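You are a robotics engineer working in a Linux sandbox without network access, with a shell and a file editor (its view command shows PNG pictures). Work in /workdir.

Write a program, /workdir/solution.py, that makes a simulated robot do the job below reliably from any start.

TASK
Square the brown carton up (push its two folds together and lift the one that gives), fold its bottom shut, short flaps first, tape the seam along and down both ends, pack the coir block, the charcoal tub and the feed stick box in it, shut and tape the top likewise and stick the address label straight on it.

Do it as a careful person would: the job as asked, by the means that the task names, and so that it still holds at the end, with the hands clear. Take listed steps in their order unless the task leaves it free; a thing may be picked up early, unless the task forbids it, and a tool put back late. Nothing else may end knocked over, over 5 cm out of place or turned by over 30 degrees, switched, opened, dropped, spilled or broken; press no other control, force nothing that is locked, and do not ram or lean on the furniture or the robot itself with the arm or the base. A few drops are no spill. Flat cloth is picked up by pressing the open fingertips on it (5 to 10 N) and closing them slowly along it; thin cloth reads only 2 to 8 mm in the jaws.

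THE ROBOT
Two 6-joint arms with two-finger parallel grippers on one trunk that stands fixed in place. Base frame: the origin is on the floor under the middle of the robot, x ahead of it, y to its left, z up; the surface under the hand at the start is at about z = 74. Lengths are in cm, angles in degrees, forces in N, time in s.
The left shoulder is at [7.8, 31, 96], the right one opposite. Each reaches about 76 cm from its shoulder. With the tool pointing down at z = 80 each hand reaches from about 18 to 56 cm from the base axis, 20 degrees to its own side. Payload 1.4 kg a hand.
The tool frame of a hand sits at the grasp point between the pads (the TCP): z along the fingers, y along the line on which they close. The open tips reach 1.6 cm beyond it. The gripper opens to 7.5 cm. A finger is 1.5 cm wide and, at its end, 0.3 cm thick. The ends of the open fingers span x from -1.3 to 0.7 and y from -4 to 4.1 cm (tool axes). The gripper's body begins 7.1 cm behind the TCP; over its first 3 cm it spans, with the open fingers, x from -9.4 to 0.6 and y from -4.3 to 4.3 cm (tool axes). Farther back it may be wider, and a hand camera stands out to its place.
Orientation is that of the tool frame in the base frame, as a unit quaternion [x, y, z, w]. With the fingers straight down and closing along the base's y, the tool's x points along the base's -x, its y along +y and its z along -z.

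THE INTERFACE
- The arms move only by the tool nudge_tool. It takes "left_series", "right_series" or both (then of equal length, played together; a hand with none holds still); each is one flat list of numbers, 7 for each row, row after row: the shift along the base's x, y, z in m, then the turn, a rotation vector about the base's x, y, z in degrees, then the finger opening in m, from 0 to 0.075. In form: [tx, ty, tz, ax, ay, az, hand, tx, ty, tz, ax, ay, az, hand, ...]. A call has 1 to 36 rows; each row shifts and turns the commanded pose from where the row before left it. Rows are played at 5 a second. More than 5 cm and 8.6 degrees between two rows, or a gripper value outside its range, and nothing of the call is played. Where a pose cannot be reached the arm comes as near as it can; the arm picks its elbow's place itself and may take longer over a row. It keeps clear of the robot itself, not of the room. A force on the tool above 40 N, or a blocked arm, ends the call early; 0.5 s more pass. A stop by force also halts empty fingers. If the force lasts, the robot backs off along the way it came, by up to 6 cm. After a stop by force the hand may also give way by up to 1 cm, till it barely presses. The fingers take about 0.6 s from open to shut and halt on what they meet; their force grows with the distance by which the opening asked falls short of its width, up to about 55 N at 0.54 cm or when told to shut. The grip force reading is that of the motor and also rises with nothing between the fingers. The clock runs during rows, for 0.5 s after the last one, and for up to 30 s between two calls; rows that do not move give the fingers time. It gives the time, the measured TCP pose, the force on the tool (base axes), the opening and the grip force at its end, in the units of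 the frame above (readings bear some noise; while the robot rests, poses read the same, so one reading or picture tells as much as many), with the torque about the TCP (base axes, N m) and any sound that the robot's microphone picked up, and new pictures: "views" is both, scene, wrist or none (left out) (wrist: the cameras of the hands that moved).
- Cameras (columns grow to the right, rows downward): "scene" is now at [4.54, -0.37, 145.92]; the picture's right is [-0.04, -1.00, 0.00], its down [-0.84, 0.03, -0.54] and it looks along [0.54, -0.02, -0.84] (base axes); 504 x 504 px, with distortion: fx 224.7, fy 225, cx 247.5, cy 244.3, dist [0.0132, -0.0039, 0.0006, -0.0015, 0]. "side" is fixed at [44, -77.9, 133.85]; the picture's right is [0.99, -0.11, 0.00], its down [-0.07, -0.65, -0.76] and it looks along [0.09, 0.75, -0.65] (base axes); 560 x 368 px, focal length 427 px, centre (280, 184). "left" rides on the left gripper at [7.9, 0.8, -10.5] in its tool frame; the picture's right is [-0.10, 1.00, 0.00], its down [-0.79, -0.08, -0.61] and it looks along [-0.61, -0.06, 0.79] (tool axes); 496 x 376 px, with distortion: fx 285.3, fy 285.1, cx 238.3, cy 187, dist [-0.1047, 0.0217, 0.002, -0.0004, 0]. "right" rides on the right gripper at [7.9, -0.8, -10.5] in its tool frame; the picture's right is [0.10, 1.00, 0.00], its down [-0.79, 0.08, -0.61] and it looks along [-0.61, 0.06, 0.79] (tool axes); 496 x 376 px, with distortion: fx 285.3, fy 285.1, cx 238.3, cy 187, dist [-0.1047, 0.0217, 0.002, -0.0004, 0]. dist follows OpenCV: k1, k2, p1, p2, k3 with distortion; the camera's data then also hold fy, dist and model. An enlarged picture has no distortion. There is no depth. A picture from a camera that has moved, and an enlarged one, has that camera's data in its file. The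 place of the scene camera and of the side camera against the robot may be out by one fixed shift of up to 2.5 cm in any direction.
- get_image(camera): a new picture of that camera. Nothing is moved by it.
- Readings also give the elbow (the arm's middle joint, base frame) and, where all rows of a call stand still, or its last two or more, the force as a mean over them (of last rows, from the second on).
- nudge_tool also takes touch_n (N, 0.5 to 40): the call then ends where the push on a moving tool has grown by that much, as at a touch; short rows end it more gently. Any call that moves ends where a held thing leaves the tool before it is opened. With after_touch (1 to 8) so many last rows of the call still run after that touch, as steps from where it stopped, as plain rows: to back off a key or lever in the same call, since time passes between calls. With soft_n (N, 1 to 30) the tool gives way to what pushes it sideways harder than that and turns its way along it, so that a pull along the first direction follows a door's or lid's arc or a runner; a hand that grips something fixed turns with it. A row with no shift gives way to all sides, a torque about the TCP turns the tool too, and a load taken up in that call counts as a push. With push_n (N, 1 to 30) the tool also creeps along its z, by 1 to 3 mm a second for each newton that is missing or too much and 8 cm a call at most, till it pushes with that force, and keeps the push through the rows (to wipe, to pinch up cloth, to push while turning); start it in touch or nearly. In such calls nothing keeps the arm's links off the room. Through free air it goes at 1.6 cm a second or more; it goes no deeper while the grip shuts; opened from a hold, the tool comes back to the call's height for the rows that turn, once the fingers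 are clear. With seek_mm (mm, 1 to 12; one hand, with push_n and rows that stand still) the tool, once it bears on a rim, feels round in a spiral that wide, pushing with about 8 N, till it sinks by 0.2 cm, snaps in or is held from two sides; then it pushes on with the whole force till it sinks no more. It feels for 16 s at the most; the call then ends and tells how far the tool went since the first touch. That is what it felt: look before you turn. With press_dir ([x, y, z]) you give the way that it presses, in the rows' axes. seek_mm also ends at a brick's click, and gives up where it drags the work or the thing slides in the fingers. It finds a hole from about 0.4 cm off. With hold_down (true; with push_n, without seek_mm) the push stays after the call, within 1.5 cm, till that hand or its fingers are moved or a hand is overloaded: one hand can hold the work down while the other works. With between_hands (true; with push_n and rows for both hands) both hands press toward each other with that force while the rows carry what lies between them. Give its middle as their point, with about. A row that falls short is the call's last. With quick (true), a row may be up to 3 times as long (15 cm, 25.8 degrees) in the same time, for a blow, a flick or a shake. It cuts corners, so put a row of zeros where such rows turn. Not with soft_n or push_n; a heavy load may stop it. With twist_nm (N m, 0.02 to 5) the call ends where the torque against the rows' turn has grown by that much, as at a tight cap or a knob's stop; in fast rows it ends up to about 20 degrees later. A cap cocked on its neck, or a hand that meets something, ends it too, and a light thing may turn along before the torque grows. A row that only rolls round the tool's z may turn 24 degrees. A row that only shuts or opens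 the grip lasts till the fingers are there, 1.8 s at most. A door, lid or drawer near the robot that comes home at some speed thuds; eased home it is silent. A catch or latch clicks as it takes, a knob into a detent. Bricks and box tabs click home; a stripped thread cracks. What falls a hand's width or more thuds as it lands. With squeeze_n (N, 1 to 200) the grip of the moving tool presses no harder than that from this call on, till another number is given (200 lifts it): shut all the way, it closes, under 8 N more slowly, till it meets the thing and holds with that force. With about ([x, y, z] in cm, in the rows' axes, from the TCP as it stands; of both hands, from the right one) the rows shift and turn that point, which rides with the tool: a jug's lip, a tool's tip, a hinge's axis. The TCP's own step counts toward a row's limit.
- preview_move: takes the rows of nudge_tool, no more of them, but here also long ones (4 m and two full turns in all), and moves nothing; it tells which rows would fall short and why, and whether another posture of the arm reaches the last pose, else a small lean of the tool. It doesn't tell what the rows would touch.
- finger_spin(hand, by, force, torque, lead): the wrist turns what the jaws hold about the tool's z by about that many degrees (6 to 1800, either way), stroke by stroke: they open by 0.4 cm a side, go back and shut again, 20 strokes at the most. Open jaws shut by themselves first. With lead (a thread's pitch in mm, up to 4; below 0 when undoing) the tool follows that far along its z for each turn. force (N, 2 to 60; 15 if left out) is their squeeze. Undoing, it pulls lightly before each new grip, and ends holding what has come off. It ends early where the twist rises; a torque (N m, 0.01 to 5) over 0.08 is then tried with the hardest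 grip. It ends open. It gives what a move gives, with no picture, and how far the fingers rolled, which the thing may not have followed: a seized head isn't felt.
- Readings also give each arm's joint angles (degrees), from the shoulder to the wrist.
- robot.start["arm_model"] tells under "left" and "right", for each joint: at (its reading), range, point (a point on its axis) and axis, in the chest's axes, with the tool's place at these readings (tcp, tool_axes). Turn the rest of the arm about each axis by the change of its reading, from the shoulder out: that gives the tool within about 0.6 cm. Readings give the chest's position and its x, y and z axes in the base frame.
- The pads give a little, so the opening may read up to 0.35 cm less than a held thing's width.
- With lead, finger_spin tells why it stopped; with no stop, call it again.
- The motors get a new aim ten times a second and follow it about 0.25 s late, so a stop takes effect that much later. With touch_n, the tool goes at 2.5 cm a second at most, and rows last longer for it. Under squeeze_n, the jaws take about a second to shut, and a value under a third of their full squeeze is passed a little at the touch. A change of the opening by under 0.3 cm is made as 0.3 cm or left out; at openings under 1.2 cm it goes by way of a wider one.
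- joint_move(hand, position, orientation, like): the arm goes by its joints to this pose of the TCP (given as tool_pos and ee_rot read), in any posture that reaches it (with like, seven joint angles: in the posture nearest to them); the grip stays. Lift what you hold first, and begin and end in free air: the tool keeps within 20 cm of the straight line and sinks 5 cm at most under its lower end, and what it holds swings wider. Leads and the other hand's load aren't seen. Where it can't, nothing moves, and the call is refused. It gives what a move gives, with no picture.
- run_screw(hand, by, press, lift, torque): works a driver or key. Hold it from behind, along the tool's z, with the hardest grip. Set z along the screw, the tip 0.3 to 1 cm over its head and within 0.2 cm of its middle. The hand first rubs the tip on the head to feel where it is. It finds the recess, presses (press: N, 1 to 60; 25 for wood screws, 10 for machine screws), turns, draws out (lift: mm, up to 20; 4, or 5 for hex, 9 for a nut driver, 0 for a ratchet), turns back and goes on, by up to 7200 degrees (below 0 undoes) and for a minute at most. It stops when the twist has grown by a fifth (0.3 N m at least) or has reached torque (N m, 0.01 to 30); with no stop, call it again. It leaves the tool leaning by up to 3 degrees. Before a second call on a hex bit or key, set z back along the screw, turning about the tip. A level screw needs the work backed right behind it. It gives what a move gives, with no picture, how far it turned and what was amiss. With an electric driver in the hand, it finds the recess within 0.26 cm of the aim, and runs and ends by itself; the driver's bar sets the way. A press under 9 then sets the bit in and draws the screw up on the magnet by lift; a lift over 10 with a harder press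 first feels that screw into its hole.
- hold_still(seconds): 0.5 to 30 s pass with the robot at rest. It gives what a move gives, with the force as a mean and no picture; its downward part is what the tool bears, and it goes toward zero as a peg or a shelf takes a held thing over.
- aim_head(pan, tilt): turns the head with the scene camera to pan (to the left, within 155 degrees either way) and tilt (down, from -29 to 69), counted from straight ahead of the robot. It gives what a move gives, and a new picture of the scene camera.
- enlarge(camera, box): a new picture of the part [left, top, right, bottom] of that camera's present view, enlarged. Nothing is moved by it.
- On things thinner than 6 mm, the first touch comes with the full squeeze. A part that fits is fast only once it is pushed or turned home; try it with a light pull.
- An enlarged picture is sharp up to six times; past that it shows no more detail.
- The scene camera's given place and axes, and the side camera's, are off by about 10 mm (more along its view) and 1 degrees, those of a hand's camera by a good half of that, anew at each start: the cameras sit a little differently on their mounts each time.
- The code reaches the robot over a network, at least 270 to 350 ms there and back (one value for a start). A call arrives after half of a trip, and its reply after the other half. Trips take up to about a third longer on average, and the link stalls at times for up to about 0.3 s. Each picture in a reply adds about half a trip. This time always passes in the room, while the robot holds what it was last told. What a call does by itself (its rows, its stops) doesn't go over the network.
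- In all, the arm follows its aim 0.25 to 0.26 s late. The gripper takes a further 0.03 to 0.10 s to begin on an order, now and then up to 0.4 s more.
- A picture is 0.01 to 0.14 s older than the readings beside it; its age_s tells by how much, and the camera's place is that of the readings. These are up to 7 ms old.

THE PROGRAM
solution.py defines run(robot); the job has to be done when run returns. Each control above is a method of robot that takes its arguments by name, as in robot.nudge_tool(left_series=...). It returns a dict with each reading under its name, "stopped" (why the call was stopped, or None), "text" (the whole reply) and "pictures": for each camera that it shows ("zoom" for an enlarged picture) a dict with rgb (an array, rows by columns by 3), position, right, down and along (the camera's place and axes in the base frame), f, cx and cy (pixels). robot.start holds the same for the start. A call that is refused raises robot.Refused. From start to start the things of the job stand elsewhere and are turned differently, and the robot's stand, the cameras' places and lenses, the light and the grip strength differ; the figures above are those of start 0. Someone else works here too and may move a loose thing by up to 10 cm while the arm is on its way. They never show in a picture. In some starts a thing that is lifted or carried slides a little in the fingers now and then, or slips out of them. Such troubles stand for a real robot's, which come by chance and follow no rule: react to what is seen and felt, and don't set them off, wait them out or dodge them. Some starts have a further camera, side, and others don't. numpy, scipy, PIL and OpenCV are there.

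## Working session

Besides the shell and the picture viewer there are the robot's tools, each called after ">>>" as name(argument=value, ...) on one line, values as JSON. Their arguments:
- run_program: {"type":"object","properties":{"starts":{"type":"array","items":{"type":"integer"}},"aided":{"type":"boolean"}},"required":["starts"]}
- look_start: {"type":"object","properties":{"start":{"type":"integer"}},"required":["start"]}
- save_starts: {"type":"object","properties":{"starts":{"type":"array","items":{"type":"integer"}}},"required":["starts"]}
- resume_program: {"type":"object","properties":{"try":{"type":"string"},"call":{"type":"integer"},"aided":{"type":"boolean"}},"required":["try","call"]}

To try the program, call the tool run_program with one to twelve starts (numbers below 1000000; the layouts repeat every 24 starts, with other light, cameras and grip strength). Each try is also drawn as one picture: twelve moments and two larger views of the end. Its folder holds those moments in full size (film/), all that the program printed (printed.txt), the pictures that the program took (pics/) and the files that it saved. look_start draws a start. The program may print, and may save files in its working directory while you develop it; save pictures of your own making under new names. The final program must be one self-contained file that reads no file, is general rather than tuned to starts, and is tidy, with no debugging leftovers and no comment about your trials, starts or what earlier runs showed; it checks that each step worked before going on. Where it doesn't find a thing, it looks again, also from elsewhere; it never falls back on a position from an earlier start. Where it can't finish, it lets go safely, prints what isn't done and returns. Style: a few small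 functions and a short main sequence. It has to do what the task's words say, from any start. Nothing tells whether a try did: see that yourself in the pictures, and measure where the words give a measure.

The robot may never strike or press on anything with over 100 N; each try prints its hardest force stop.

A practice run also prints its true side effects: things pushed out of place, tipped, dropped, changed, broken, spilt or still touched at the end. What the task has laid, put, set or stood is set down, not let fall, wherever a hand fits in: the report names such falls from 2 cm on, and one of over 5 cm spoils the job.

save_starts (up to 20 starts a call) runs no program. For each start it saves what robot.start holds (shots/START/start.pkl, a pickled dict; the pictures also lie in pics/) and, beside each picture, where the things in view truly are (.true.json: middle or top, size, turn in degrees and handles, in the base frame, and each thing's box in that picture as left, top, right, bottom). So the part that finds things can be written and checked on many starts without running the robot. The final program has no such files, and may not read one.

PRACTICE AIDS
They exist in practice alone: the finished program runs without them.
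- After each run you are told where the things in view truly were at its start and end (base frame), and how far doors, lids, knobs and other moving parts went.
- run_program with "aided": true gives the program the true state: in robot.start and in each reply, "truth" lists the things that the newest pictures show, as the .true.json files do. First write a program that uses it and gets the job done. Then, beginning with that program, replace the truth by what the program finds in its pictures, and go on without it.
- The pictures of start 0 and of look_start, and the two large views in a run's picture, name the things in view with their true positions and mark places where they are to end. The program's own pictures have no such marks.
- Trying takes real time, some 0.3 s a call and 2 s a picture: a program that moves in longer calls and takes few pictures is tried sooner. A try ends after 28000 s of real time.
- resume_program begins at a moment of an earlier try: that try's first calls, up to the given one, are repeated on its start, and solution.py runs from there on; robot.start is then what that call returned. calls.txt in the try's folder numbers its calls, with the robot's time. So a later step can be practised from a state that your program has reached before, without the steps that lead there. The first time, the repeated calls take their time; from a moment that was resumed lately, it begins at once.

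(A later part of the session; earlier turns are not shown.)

```bash
cd /workdir; cat src/h_square.py src/i_turn.py
```

```text
# ---------------------------------------------------------------- squaring the carton up
# Each of the four poses below is given in the flat carton's frame, for a choice of lean and the walls' angle.

def on_strip(lean, angle=0, outward=0, height=0.4):
    """The left fingertips on the strip of the lower flap that the upper one leaves bare."""
    return placed(vec(-12 - outward, 0, height), tool_axes(vec(sin(lean[0]), -lean[1], -cos(lean[0])), Y), TIP)


def at_fold(lean, angle, gap=0):
    """The right fingertips beside the fold that gives."""
    point = vec(-3, -11.2 - WIDTH * cos(angle) - gap, max(0.15, WIDTH * sin(angle) - 0.3 - angle / 70))
    return placed(point, rot(Y, -lean) @ tool_axes(vec(0, sin(8), -cos(8)), -X), TIP)


def slid(angle):
    """The carton is moved to the right while it is bent, to leave room on its left."""
    return Y * np.interp(angle, (32, 95), (0, -8))


def at_foot(lean, angle, gap=0):
    """The left fingertips against the fold that stays on the table."""
    point = vec(-1, 11.1 + (CARD - 0.9 * cos(angle)) / sin(angle) + gap, 1.3) + slid(angle)
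    along = X * lean + rot(X, -np.interp(angle, (40, 90, 110), (20, 40, 50))) @ -Z
    return placed(point, tool_axes(along, -X), TIP)


def over_fold(lean, angle, gap=0):
    """The right fingers, a little open, astride the raised fold."""
    axes = rot(Y, -lean) @ tool_axes(vec(0, sin(40), -cos(40)), -X)
    reach = np.interp(angle, (35, 50, 70, 90, 110), (4, 3.3, 2.5, 2, 1.5))
    height = 0.7 + WIDTH * (1 if 90 < angle < 109 else sin(angle))
    return placed(vec(-1, reach - gap - 11 - WIDTH * cos(angle), height) + slid(angle), axes, TIP + Y * 1.5)


SQUARING = {on_strip: ("left", list(product((36, 32, 42), (0.15, 0.4))), (2, 45, 85), SHUT),
            at_fold: ("right", (0, 15, -15, 30), (2, 45, 85), SHUT),
            at_foot: ("left", (0.3, 0, 0.6), (32, 70, 90, 108), SHUT),
            over_fold: ("right", (0, 15, -15, 30), (32, 70, 108, 135), 3)}


def bent(flat, angle):
    return Carton(flat @ Pose(slid(angle)), angle)


def squaring_rooms(job, flat, part, lean):
    hand, _, angles, width = SQUARING[part]
    for angle in angles:
        pose, carton = flat @ part(lean, angle), bent(flat, angle) if part in (at_foot, over_fold) else Carton(flat, angle)
        boxes = job.space.boxes(["carton"]) if part is over_fold else job.around(carton)
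        yield job.space.room(hand, pose, boxes, width, touch=(pose @ TIP, 6)) + (0.7 if part is at_foot else 0)


def squaring_lean(job, part):
    leans = SQUARING[part][1]
    return job.space.best(leans, lambda lean: squaring_rooms(job, job.carton.pose, part, lean),
                          "square the carton", lambda lean: leans.index(lean) / 4, 1.5, -0.3)


def squaring_place(job):
    """Where the flat carton is best opened: on the table, within both hands' reach and clear of the other things."""
    flat, things = job.carton.pose, job.space.boxes(["carton", "table"])
    gap = lambda carton: things.gaps(carton.balls()).min()
    places = [flat] + [level(x, flat.pos[1] + aside, yaw) for x, aside, yaw in product(
        np.arange(max(43, job.edge + 15), 55, 2), range(-10, 11, 2), range(-24, 13, 6))]

    def rooms(place):
        yield 2 * ((place @ vec(-14.3, 0, 0))[0] - job.edge)
        yield gap(Carton(place)) + (2 if place is flat else -0.5)
        yield min(gap(Carton(flat.towards(place, part))) for part in (0.3, 0.6)) + 1.5 - min(1, gap(job.carton))
        yield min(gap(bent(place @ Pose(Y * 2.5), 135)), gap(bent(place, 70)))
        for part, (_, leans, _, _) in SQUARING.items():
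            yield max(min(squaring_rooms(job, place, part, lean)) for lean in leans[:4])
    cost = lambda place: 0 if place is flat else 0.6 + flat.gap(place)[0] / 30 + flat.gap(place)[1] / 80
    return job.space.best(places, rooms, "open the carton", cost, 1.6, -0.3)


def see_flat(job):
    flat = search(job, FLAT, job.carton.pose @ FLAT_MIDDLE, 24, "carton")
    job.expect(Carton(flat))


def slide_flat(job, goal):
    """A fingertip of each hand presses on the flat carton and slides it over the table."""
    rig, space = job.rig, job.space
    path = [job.carton.pose.towards(goal, part) for part in np.linspace(0, 1, 4)]
    spots, ways = {"left": vec(-1, 6.5, 1), "right": vec(-1, -11, 1.1)}, {}
    for hand, spot in spots.items():
        keys = [(flat, space.boxes(["carton"], [(flat @ Pose((0, -2 - 10 * SIDE[hand], 20)), vec(30, 10, 20))]))
                for flat in path]
        rooms = lambda axes: (space.room(hand, touching(flat @ spot, axes, Z), boxes, SHUT, touch=(flat @ spot, 4))
                              for flat, boxes in keys)
        axes = space.best(tool_turns(36, 12), rooms, "slide the carton", lambda axes: 8 + 8 * axes[2, 2])
        ways[hand] = [touching(flat @ spot, axes, Z) for flat in path]
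        space.travel(hand, ways[hand][0] + Z * 2, width=SHUT)
    confirm_flat(job, "left")
    for hand, way in ways.items():
        ways[hand] = [pose + Z * lower for lower in [(rig.touch(hand, -Z, 3.5).pos - way[0].pos)[2]] for pose in way]
    pressed = lambda poses, pull: {hand: [job.press(hand, pose, pull * unit(way[-1].pos - way[0].pos) - Z * 7)
                                          for pose in way[poses]] for hand, way in ways.items()}
    rig.move(pressed(np.s_[:1], 0), speed=0.5, rest=1)
    rig.move(pressed(np.s_[:], 3), speed=0.8, rest=1)
    rig.move({hand: [rig.pose(hand), rig.pose(hand) + Z * 4] for hand in SIDE}, speed=1)
    job.expect(Carton(goal))
    job.park()
    see_flat(job)


def confirm_flat(job, hand):
    """The flat carton as the approaching hand sees it."""
    flat, count = fit_flat(job.rig.look(hand), job.carton.pose)
    if count < 15 or flat.gap(job.carton.pose)[0] > 2.5:
        raise Failed("the carton was not under the hand")
    return flat


def ease_open(job):
    """The left hand holds the lower wall down while the right one pushes its fold in and lifts it."""
    rig, space = job.rig, job.space
    left_lean, right_lean = squaring_lean(job, on_strip), squaring_lean(job, at_fold)
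    frames = {}
    for hand, beside in (("right", at_fold(right_lean, 0, 1.5)), ("left", on_strip(left_lean, 0, 2, 0.1))):
        space.travel(hand, job.carton.pose @ beside + Z * 2.5, width=SHUT, rest=1)
        flat = confirm_flat(job, hand)
        rig.move({hand: flat @ beside + Z * 1.2}, speed=1)
        frames[hand] = flat + Z * (rig.touch(hand, -Z, 2.7).pos - (flat @ beside).pos)[2]
    left = lambda outward, height: frames["left"] @ on_strip(left_lean, 0, outward, height)
    right = lambda angle, gap=0: frames["right"] @ at_fold(right_lean, angle, gap)
    hold = lambda force: job.press("left", left(0, 0.4), flat.axes @ vec(0, -force, -16))
    push = lambda angle: job.press("right", right(angle), flat.axes @ vec(0, np.interp(angle, (20, 60), (7, 3)), 2 * (angle > 3)))
    rig.move({"left": [left(2, 0.75), left(0, 0.75), left(0, 0.3), hold(0)]}, speed=0.4, rest=2)
    rig.move({"right": [right(0, 1), push(0)], "left": [hold(0), hold(3)]}, speed=0.5, rest=1)
    for angles in (np.linspace(4, 30, 7), np.linspace(34, 85, 12)):
        rig.move({"right": [push(angle) for angle in angles]}, speed=0.6, rest=1)
    rig.move({"right": [right(70), right(55), right(36), right(36, 2.5) + Z * 3], "left": [hold(2)] + [hold(0)] * 3}, speed=1)
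    rig.move({"left": [left(0, 0.6), left(1.5, 2), left(5, 5)]}, speed=1)
    job.expect(Carton(flat, 32))


def bend_square(job):
    """Pushes the two folds together and on past square, so that the walls spring back to it."""
    rig, space, start = job.rig, job.space, job.carton.angle
    flat = job.carton.pose @ Pose(-slid(start))
    left_lean, right_lean = squaring_lean(job, at_foot), squaring_lean(job, over_fold)
    left = lambda angle, force, gap=0: job.press("left", flat @ at_foot(left_lean, angle, gap), flat.axes @ Y * -force)
    right = lambda angle, force, gap=0: job.press("right", flat @ over_fold(right_lean, angle, gap), flat.axes @ Y * force)
    space.travel("left", left(start, 0, 1) + Z * 5, width=SHUT)
    space.travel("right", right(start, 0, 6) + Z * 2, width=3)
    confirm_carton(job)
    rig.move({"left": [left(start, 0, 1), left(start, 0, 0.5)],
              "right": [right(start, 0, 5) + Z * 0.6, right(start, 0, 1) + Z * 0.3]}, speed=1.2)
    angles = np.linspace(start, 108, 16)
    rig.move({"left": [left(angle, 2) for angle in angles], "right": [right(angle, 2) for angle in angles]}, speed=0.8, rest=1)
    rig.move({"right": [right(111, 1), right(116, 0), right(116, 0), right(116, 0)],
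              "left": [left(110, 0), left(110, 0, 1.5) + Z, left(110, 0, 4) + Z * 4.5, left(110, 0, 13) + Z * 16]}, speed=1)
    rig.move({"right": [right(angle, 0) for angle in np.linspace(116, 142, 6)]}, speed=0.8, rest=8)
    rig.move({"right": [right(angle, 0) for angle in np.linspace(142, 95, 8)] + [right(95, 0, 3) + Z * 4]}, speed=1.2)
    job.expect(Carton(flat @ Pose(slid(95) + Y * 2.4), 86))


def square_up(job):
    if job.carton.angle < 12:
        for attempt in range(3):
            place = squaring_place(job)
            if place.gap(job.carton.pose)[0] < 1.5 and place.gap(job.carton.pose)[1] < 7:
                break
            slide_flat(job, place)
        ease_open(job)
        see_carton(job)
    if 12 <= job.carton.angle < 80:
        bend_square(job)
        see_carton(job)
    if job.carton.angle < 80:
        raise Failed("the carton did not stay square")


# ---------------------------------------------------------------- turning the carton over

def flap_grip(carton, flap, depth, along, skew, side):
    """The tool pose that pinches a flap at this depth from its crease, coming in its plane at a skew."""
    return carton.flap(*flap) @ Pose((depth, along, CARD / 2), tool_axes(-heading(skew), side * heading(skew + 90)))


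def lying_place(job, place):
    return vec(max(49, job.edge + 17), place[1] + 3, 25)


def working_place(job):
    """Where the carton is to stand (x, y, yaw): with its seam in the gun's reach and room round it."""
    things, square = job.space.boxes(["carton", "table"]), Carton(Pose(), 90)

    def rooms(place):
        yield things.gaps(square.moved(*place, 90).balls()).min()
        yield things.gaps(square.moved(*lying_place(job, place), 180).balls()).min() + 3
    places = product(np.arange(max(42.5, job.edge + 13), 50.6, 1.5), range(-27, -14, 2), [30])
    return vec(*job.space.best(places, rooms, "make room for the carton",
                               lambda place: norm(np.subtract(place[:2], (43, -21))) / 3, 10))


def stand_up(job, goal):
    """Raises the lying carton by its upper long flap until it stands on its top at goal (x, y, yaw)."""
    rig, space, carton, flap = job.rig, job.space, job.carton, ("back", BOTTOM)
    start = carton.stance()
    far = ((carton.corners() - carton.middle()) @ heading(start[2])).max()

    def pivoted(tip, lift, bend):
        middle = vec(*goal[:2], 0) + heading(goal[2]) * (7.8 * sin(tip) - far * cos(tip) - 7.8)
        return vec(*middle[:2], goal[2], tip, lift, bend)
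    path = [carton.moved(*state[:5]).changed(flaps={flap: state[5]}) for state in (
        *np.linspace(vec(*start, 0, -25), pivoted(62, 0.7, -12), 8),
        pivoted(70, 0.3, -13), pivoted(80, 0, -13), pivoted(90, 0.1, -14), pivoted(90, 0, -4))]
    keys = [(path[k], job.around(path[k])) for k in (11, 0, 4, 7)]
    grip = lambda state, o: flap_grip(state, flap, 5.6, *o[1:])
    entry = lambda o: Pose(grip(carton, o).pos, grip(path[0], o).axes)

    def rooms(o):
        yield space.room(o[0], drawn_back(entry(o), 6), space.boxes(), 5)
        yield space.room(o[0], drawn_back(grip(path[-1], o), 5), keys[0][1], 3)
        for state, boxes in keys:
            yield space.room(o[0], grip(state, o), boxes, 0.3, touch=(grip(state, o).pos, 7))
    options = product(SIDE, range(-8, 9, 4), range(-70, 71, 10), (1, -1))
    choice = space.best(options, rooms, "stand the carton up", lambda o: abs(o[1]) / 10 + abs(o[2]) / 100)
    hand = choice[0]
    job.park(other_hand(hand))
    space.travel(hand, drawn_back(entry(choice), 6), width=5)
    confirm_carton(job)
    rig.move({hand: entry(choice)}, speed=1.5, rest=1)
    rig.move({hand: grip(path[0], choice)}, speed=0.5, grip=SHUT, rest=2)
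    rig.move({hand: [grip(state, choice) for state in path[1:8]]}, speed=1.5)
    rig.move({hand: [grip(state, choice) for state in path[8:]]}, speed=0.8, rest=2)
    rig.set_grip(hand, 3)
    rig.move({hand: drawn_back(grip(path[-1], choice), 5)}, speed=1.5)
    job.expect(path[-1])


def tip_over(job, goal):
    """Two fingertips take the carton by its end walls like a hinge and walk it over its far edge to goal (x, y, yaw)."""
    rig, space, carton = job.rig, job.space, job.carton
    start = carton.stance()
    rest = 90 * round(start[3] / 90)
    hinge, balance = {90: (vec(-3.2, 0, 3.8), 37), 180: (vec(3.3, 0, 5.9), 42)}[rest]
    far, high = ((carton.corners() - carton.middle()) @ heading(start[2])).max(), carton.middle()[2] - TABLE

    def pivoted(tip, short=0.0):
        middle = vec(*goal[:2], 0) + heading(goal[2]) * (high * sin(tip) - far * cos(tip) - high - short)
        return vec(*middle[:2], goal[2], rest + tip, np.interp(tip - balance, (-5, 0, 12), (0.6, 0.6, 0)))
    states = [*np.linspace(vec(*start, 0), pivoted(balance - 4, 3), 8), pivoted(balance, 1.5),
              *(pivoted(tip) for tip in np.linspace(balance + 6, 90, 7))]
    path = [carton.moved(*state) for state in states]
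    keys = [(k, job.around(path[k])) for k in (0, 15, 7, 4, 11)]

    def pose(hand, axes, k, gap=0):
        state, rolled = path[k], min(states[k][3] - rest, balance)
        out = state.pose.axes[:, 1] * SIDE[hand]
        point = state.pose @ hinge + out * (LENGTH / 2 + CARD + gap)
        return touching(point, rot(Z, states[k][2]) @ rot(Y, rolled) @ axes, out)
    turns = {}
    for hand, side in SIDE.items():
        rooms = lambda axes: (space.room(hand, pose(hand, axes, k, gap), boxes, SHUT,
                                         touch=(pose(hand, axes, k) @ TIP, 6)) for gap in (0, 2.5) for k, boxes in keys)
        turns[hand] = space.best(tool_turns(75, 15, -Y * side), rooms, "clamp the carton",
                                 lambda axes: 2 + 2 * side * axes[1, 2])

    def clamp(steps, force, gap=0, **options):
        rig.move({hand: [job.press(hand, pose(hand, turns[hand], k, gap), -path[k].pose.axes[:, 1] * side * force)
                         for k in steps] for hand, side in SIDE.items()}, **options)
    for hand in SIDE:
        space.travel(hand, pose(hand, turns[hand], 0, 2.5), width=SHUT)
    confirm_carton(job)
    clamp([0], 0, speed=0.8)
    clamp([0], 12, speed=0.6, rest=1)
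    for steps in (range(1, 9), range(9, 16)):
        clamp(steps, 12, speed=1.0, rest=1)
    clamp([15], 0, speed=0.6)
    clamp([15], 0, 2.5, speed=1)
    job.expect(path[-1])


def turn_to(job, tip):
    """Turns the carton on until it is tipped by this much: 90 is bottom up, 270 upright."""
    for attempt in range(3):
        now = 90 * round(job.carton.stance()[3] / 90)
        if now >= tip:
            return
        if now == 0:
            job.place = working_place(job)
            stand_up(job, job.place)
        else:
            tip_over(job, lying_place(job, job.place) if now == 90 else job.place)
        see_carton(job)
    raise Failed("the carton did not turn over")
```

```bash
cd /workdir; cat src/j_flaps.py src/k_tape.py
```

```text
# ---------------------------------------------------------------- folding the flaps

def crease(job, flap):
    """Pinches one flap and bends it inwards as far as the hand can follow."""
    rig, space, carton = job.rig, job.space, job.carton
    long, start = flap[0] in LONG, carton.flaps[flap]
    angles = (82, 78, 74, 70) if long else (55, 50, 45, 40)
    alongs, skews = ((9.5, 8, 5, 0), range(-90, 91, 10)) if long else ((4, 2, 0, -2), range(-40, 41, 10))
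    at = lambda angle: carton.changed(flaps={flap: angle})
    grip = lambda o, angle: flap_grip(at(angle), flap, 6, o[2] * np.sign(o[3]), *o[3:])
    others = job.around(carton, without=[flap])

    def rooms(o):
        for angle in np.linspace(o[1], start, 8):
            yield space.room(o[0], grip(o, angle), others, 0.3, touch=(grip(o, angle).pos, 2.5))
        yield Boxes([carton.panels()[flap]]).gaps(carried(grip(o, start), PALM)).min()
        for angle, back in product((start, 0.52 * o[1]), (4.5, 2)):
            yield space.room(o[0], drawn_back(grip(o, angle), back), others, 3) + 0.5
    choice = space.best(product(SIDE, angles, alongs, skews, (1, -1)), rooms, "fold a flap",
                        lambda o: (angles[0] - o[1]) / 20 + abs(o[3]) / 150, enough=1.5)
    hand, most = choice[:2]
    job.park(other_hand(hand))
    space.travel(hand, drawn_back(grip(choice, start), 4.5), width=3)
    confirm_carton(job)
    rig.move({hand: grip(choice, start)}, speed=1.5)
    rig.set_grip(hand, SHUT)
    rig.move({hand: [grip(choice, angle) for angle in np.linspace(start, most, 9)[1:]]}, speed=1.2, rest=2)
    rig.move({hand: [grip(choice, angle) for angle in np.linspace(most, 0.52 * most, 4)[1:]]}, speed=1.2)
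    rig.set_grip(hand, 2)
    rig.move({hand: drawn_back(grip(choice, 0.52 * most), 4.5)}, speed=1.5)
    job.expect(at(0.5 * most))
    see_carton(job)


def push_flaps(job, walls, end):
    """Both hands push two facing flaps in at once, so that the carton stays where it is."""
    rig, space, carton = job.rig, job.space, job.carton
    if walls == LONG:
        walls = sorted(LONG, key=lambda wall: -carton.wall(wall).axes[0, 2])
    depth, aside, most = (6, 0, 116) if walls == SHORT else (5.3, 1.3, 97)
    flaps = {hand: (wall, end) for hand, wall in zip(SIDE, walls)}
    at = lambda angle: carton.changed(flaps={flap: angle for flap in flaps.values()})
    start, turns = min(carton.flaps[flap] for flap in flaps.values()), {}

    def tip(hand, angle, axes, gap=0):
        point = carton.flap(*flaps[hand], angle) @ vec(depth, 0, CARD + 0.25 + gap)
        return placed(point + carton.pose.axes[:, 1] * SIDE[hand] * aside, axes, TIP)
    for hand in SIDE:
        fence = Pose(carton.middle(), carton.pose.axes) @ Pose(-Y * SIDE[hand] * 10), vec(30, 10, 15)
        keys = [(angle, job.around(at(angle), more=[fence])) for angle in np.linspace(most - 8, start, 5)]
        rooms = lambda axes: (space.room(hand, tip(hand, angle, axes), boxes, SHUT,
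                                         touch=(tip(hand, angle, axes) @ TIP, 4)) for angle, boxes in keys)
        turns[hand] = space.best(tool_turns(72, 12), rooms, "push a flap in", lambda axes: 1 + axes[2, 2], 1.5)
    for hand in SIDE:
        space.travel(hand, tip(hand, start, turns[hand], 2), width=SHUT)
    confirm_carton(job)
    for angles, speed in ((np.linspace(start, most, 14), 0.8), (np.linspace(most, 35, 6), 1.5)):
        rig.move({hand: [tip(hand, angle, turns[hand]) for angle in angles] for hand in SIDE}, speed=speed, rest=2)
    job.expect(at(0.55 * most))
    see_carton(job)


def overbend(job, flap, most=153):
    """Squeezes a short flap down against its own wall, so that it springs back to about level."""
    rig, space, carton = job.rig, job.space, job.carton
    up, out = carton.pose.axes[:, 0] * flap[1], carton.wall(flap[0]).axes[:, 2]
    across, depth, span = cross(up, out), 3.3, 5.3

    def way(o):
        """Down with the outer fingertip well clear of the wall, then in until it is beside it."""
        _, tilt, lean, side, along = o
        axes = rot(across, lean) @ rot(out, tilt) @ tool_axes(-up, across * side)
        inner = TIP - Y * np.sign(axes[:, 1] @ out) * span / cos(lean) / 2
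        passed = span * sin(lean) / cos(lean) - 1
        return [placed(carton.flap(*flap).pos + across * along - out * inward + up * height, axes, inner)
                for inward, height in (*zip(repeat(3.5), np.linspace(4.5, passed, 4)), (4.1, -1.6), (4.7, -depth))]
    others = job.around(carton, without=[flap, flap[0]])
    choice = space.best(product(SIDE, range(-40, 41, 8), range(0, 26, 5), (1, -1), (-4, -2, 0, 2, 4)),
                        lambda o: (space.room(o[0], pose, others, span) for pose in way(o)[::-1]),
                        "overbend a short flap", lambda o: abs(o[1]) / 80 + o[2] / 30 + abs(o[4]) / 10, enough=1.5)
    hand, lean, poses = choice[0], choice[2], way(choice)
    job.park(other_hand(hand))
    space.travel(hand, poses[0], width=span / cos(lean))
    confirm_carton(job)
    rig.move({hand: poses}, speed=0.8, rest=1, touch_n=18)
    rig.set_grip(hand, ((depth * sin(180 - most) + CARD) / cos(180 - most) + CARD) / cos(lean))
    rig.set_grip(hand, span / cos(lean))
    rig.move({hand: poses[::-1]}, speed=1.5)
    job.expect(carton.changed(flaps={flap: 90}))
    see_carton(job)


def fold_short_flaps(job, end):
    flaps = [(wall, end) for wall in SHORT]
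    least = lambda: min(job.carton.flaps[flap] for flap in flaps)
    for flap in flaps:
        if end == BOTTOM and job.carton.flaps[flap] < 12:
            crease(job, flap)
    if least() < 38:
        push_flaps(job, SHORT, end)
    for flap in flaps:
        if 38 <= job.carton.flaps[flap] < 78:
            overbend(job, flap)
    if least() < 78:
        raise Failed("a short flap stands too high")


def fold_long_flaps(job, end):
    flaps = [(wall, end) for wall in LONG]
    least = lambda: min(job.carton.flaps[flap] for flap in flaps)
    for flap in flaps:
        if job.carton.flaps[flap] < 22:
            crease(job, flap)
    if 22 <= least() < 38:
        push_flaps(job, LONG, end)
    if least() < 34:
        raise Failed("a long flap stands too high")


# ---------------------------------------------------------------- the tape gun

GUN_WEIGHT, GUN_MIDDLE = 4.5, vec(2.5, 0, 2.7)
GUN_BALLS = np.array([(*(ROLL + 2.9 * heading(a)), 2.9) for a in range(0, 360, 45)]
                     + [(x, -1.7, 3, 1.6) for x in (-14, -11.5, -9, -6.5, -4)]
                     + [(14.2, -5.1, z, 1.25) for z in (1.2, 3, 4.6)] + [(12.5, -3, z, 0.8) for z in (0.8, 3, 5)])


def gun_grip(tilt, along, side):
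    """The tool pose on the gun's handle; side is 1 with the hand's camera towards the roll, else -1."""
    return Pose((along, -1.7, 2.6), tool_axes(vec(sin(tilt), 0, -cos(tilt)), X * side))


TAPING_GRIP = gun_grip(10, -4.8, 1)


def grip_rooms(job, gun, grip):
    """The margins of the open right hand on the lying gun and above it."""
    boxes = job.space.boxes([GUN], [(gun @ box, half) for box, half in KINDS[GUN].boxes[:4]])
    yield job.space.room("right", gun @ grip, boxes, 5) + 1
    yield job.space.room("right", gun @ grip + Z * 8, boxes, 5)


def take_gun(job, grip):
    rig, space = job.rig, job.space
    space.travel("right", job.places[GUN] @ grip + Z * 8, width=5, rest=1)
    confirm(job, "right", GUN)
    pose = job.places[GUN] @ grip
    rig.move({"right": [pose + Z * 5, pose]}, speed=1.5, rest=1)
    if abs(rig.set_grip("right", SHUT) - 2.2) > 0.5:
        rig.set_grip("right", 5)
        raise Failed("the hand missed the tape gun's handle")
    job.hold("right", GUN, grip, GUN_BALLS)
    rig.move({"right": pose + Z * 4}, speed=1.5)


def leave_gun(job, place):
    rig, pose = job.rig, place @ job.held["right"][1]
    job.space.travel("right", pose + Z * 4, speed=3)
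    rig.move({"right": pose + Z * 0.2}, speed=0.7, rest=2)
    rig.set_grip("right", 5)
    job.release("right")
    job.put(GUN, place)
    rig.move({"right": pose + Z * 8}, speed=2)
    job.park("right")
    locate(job, GUN, radius=20)


def move_gun(job, places):
    """Carries the gun to the first of these places that can be reached."""
    grips = [gun_grip(tilt, along, -1) for along in (-5, -6.5) for tilt in range(10, 51, 10)]
    place, grip = job.space.best(product(range(len(places)), range(len(grips))),
                                 lambda o: chain(grip_rooms(job, job.places[GUN], grips[o[1]]),
                                                 grip_rooms(job, places[o[0]], grips[o[1]])),
                                 "move the tape gun", lambda o: o[0] / 50 + o[1] / 20, enough=1.5)
    take_gun(job, grips[grip])
    leave_gun(job, places[place])


def lay_gun_ready(job):
    """Lays the gun aside, turned so that the hand can take it the way round that taping needs."""
    if GUN in job.turned and min(grip_rooms(job, job.places[GUN], TAPING_GRIP)) > 0.5:
        return
    roll, things = job.homes[GUN] @ ROLL, job.space.boxes([GUN, "table"])
    gap = lambda place: things.gaps(carried(place, GUN_BALLS)).min()
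    places = [placed(vec(x, y, roll[2]), rot(Z, yaw), ROLL) for x, y, yaw in product(
        np.arange(job.edge + 8, roll[0] + 1, 2), range(-62, -47, 2), (35, 42, 50, 60))]
    places = [place for place in places if gap(place) > 1.5 and min(grip_rooms(job, place, TAPING_GRIP)) > 1.2]
    move_gun(job, sorted(places, key=lambda place: norm(place @ ROLL - (41, -59, 77)) - min(gap(place), 8))[:40])
    job.turned.add(GUN)


def put_gun_back(job):
    for attempt in range(3):
        off, turn = job.places[GUN].gap(job.homes[GUN])
        if off < 2.5 and turn < 12:
            return
        move_gun(job, [job.homes[GUN] + shift for shift in (0 * X, -1.5 * X, Y - X)])
    raise Failed("the tape gun is not back in its place")


# ---------------------------------------------------------------- taping

def seam_frame(carton, end):
    """The middle of the shut end's outer face, with y along the seam to the left and z up."""
    middle = carton.middle() + carton.pose.axes[:, 0] * end * (HEIGHT / 2 + CARD)
    return level(*middle[:2], carton.stance()[2], middle[2])


def gun_pose(seam, along, height, lean):
    """The tool pose that puts the roller there, the handle leaning ahead of it."""
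    down, ahead = seam.axes @ vec(0, -sin(lean), -cos(lean)), seam.axes @ vec(0, cos(lean), -sin(lean))
    return placed(seam @ vec(0, along, height), np.column_stack([down, -ahead, cross(ahead, down)]), ROLLER) @ TAPING_GRIP


def roll_along(job, seam, points, speed=0.8):
    """Leads the roller through points: along, height, lean, and its push along and upwards."""
    held = TAPING_GRIP.inverse()
    poses = [job.press("right", job.press("right", gun_pose(seam, *point[:3]), Z * GUN_WEIGHT, held @ GUN_MIDDLE),
                       seam.axes @ vec(0, *point[3:]), held @ ROLLER) for point in points]
    return job.rig.move({"right": poses}, speed=speed, rest=2)


def roller_place(job, seam):
    return seam.inverse() @ (job.rig.pose("right") @ (TAPING_GRIP.inverse() @ ROLLER))


def tape_first_end(job, seam):
    """Rolls the tape up the first wall till the roller is felt to slip over the edge; gives the seam as felt."""
    roll_along(job, seam, [(-14, -5.5, -25, 0, 0), (-12.5, -5.5, -25, 5, 0), (-12.5, -2.5, -25, 5, 0)])
    wall = roller_place(job, seam)[1]
    for height in np.arange(-1.8, 4, 0.7):
        roll_along(job, seam, [(-12.5, height, -25, 4, 0)])
        if roller_place(job, seam)[1] > wall + 1.2:
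            seam += Z * (height - 0.5)
            roll_along(job, seam, [(-9, 1.2, -15, 1, -8), (-6, 1.2, 0, 1, -10), (0, 1.2, 0, 1, -10)])
            return seam
    raise Failed("the tape gun did not get over the first edge")


def tape_last_end(job, seam):
    """Rolls on till the roller is felt to drop off the edge, then down the last wall."""
    roll_along(job, seam, [(4, 1.2, 20, 1, -10), (8.5, 1.2, 45, 1, -6)])
    top = roller_place(job, seam)[2]
    for along in np.arange(9.2, 16, 0.7):
        roll_along(job, seam, [(along, 1.2, 45, 1, -6)])
        if roller_place(job, seam)[2] < top - 0.8:
            along += 0.8
            roll_along(job, seam, [(along, -1.5, 45, -1, 0), (along, -2, 45, -4.5, 0), (along, -5.3, 45, -4.5, 0)])
            return along
    raise Failed("the tape gun did not get over the last edge")


def cut_tape(job, seam, along):
    """Tilts the gun till its blade meets the wall, and takes it away."""
    for lean in (35, 25, 15):
        roll_along(job, seam, [(along, -5.3, lean, -4.5, 0)])
        if job.rig.heard("snap"):
            break
    roll_along(job, seam, [(along + 3, -5.3, lean, 0, 0), (along + 4, 3, lean, 0, 0)], 1.5)


def hold_flaps(job, seam, end):
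    """The open left hand presses both long flaps shut ahead of the gun."""
    space, shut = job.space, job.around(job.carton.changed(flaps={(wall, end): 90 for wall in LONG}))
    gun = space.balls("right", gun_pose(seam, 0, 1.2, 0))

    def pose(o, height):
        return touching(seam @ vec(0, 8.5, height), seam.axes @ tool_axes(-Z * cos(o[0]) - Y * sin(o[0]), Y * o[1]), Z, OPEN)

    def rooms(o):
        yield space.room("left", pose(o, 0), shut, OPEN, gun, (pose(o, 0) @ TIP, 6))
        yield space.room("left", pose(o, 6.5), space.boxes(), OPEN)
    choice = space.best(product(range(10, 70, 5), (1, -1)), rooms, "hold the flaps", lambda o: abs(o[0] - 35) / 30)
    space.travel("left", pose(choice, 6.5), width=OPEN)
    job.rig.move({"left": [job.press("left", pose(choice, height), -Z * 22 * max(0, 1 - height / 4.5))
                           for height in range(5, -1, -1)]}, speed=0.6, rest=3)
    job.expect(job.carton.changed(flaps={(wall, end): 90 for wall in LONG}))
    return pose(choice, 0)


def hold_carton(job, seam):
    """The left fingertips press on the far flap, clear of the gun's way over the last edge."""
    space, boxes = job.space, job.space.boxes()
    gun = np.vstack([space.balls("right", gun_pose(seam, *point))
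                     for point in ((0, 1.2, 0), (4, 1.2, 20), (8.5, 1.2, 45), (12.5, 0, 45), (12.5, -5.5, 45))])
    turns = [axes for axes in tool_turns(72, 12) if axes[:, 2] @ seam.axes[:, 0] < 0.1]
    pose = lambda o: touching(seam @ vec(5.6, o[1], 0), o[0], Z)
    choice = space.best(product(turns, (2, 7)), lambda o: [space.room("left", pose(o), boxes, SHUT, gun, (pose(o) @ TIP, 6))],
                        "hold the carton", lambda o: 2 + 2 * o[0][2, 2], enough=1.5)
    space.travel("left", pose(choice) + Z * 2.5, width=SHUT)
    job.rig.move({"left": [pose(choice), job.press("left", pose(choice), -Z * 22)]}, speed=0.6, rest=2)
    return pose(choice)


def lift_off(job, pose):
    job.rig.move({"left": [pose, pose + Z * 3]}, speed=1)


def tape_seam(job, end):
    lay_gun_ready(job)
    take_gun(job, TAPING_GRIP)
    seam = seam_frame(job.carton, end)
    job.space.travel("right", gun_pose(seam, -16, -5, -22))
    confirm_carton(job)
    held = hold_flaps(job, seam, end)
    see_carton(job, park=False)
    seam = tape_first_end(job, seam_frame(job.carton, end))
    lift_off(job, held)
    held = hold_carton(job, seam)
    cut_tape(job, seam, tape_last_end(job, seam))
    lift_off(job, held)
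    job.park("left")
    leave_gun(job, job.places[GUN])
    see_carton(job)
```

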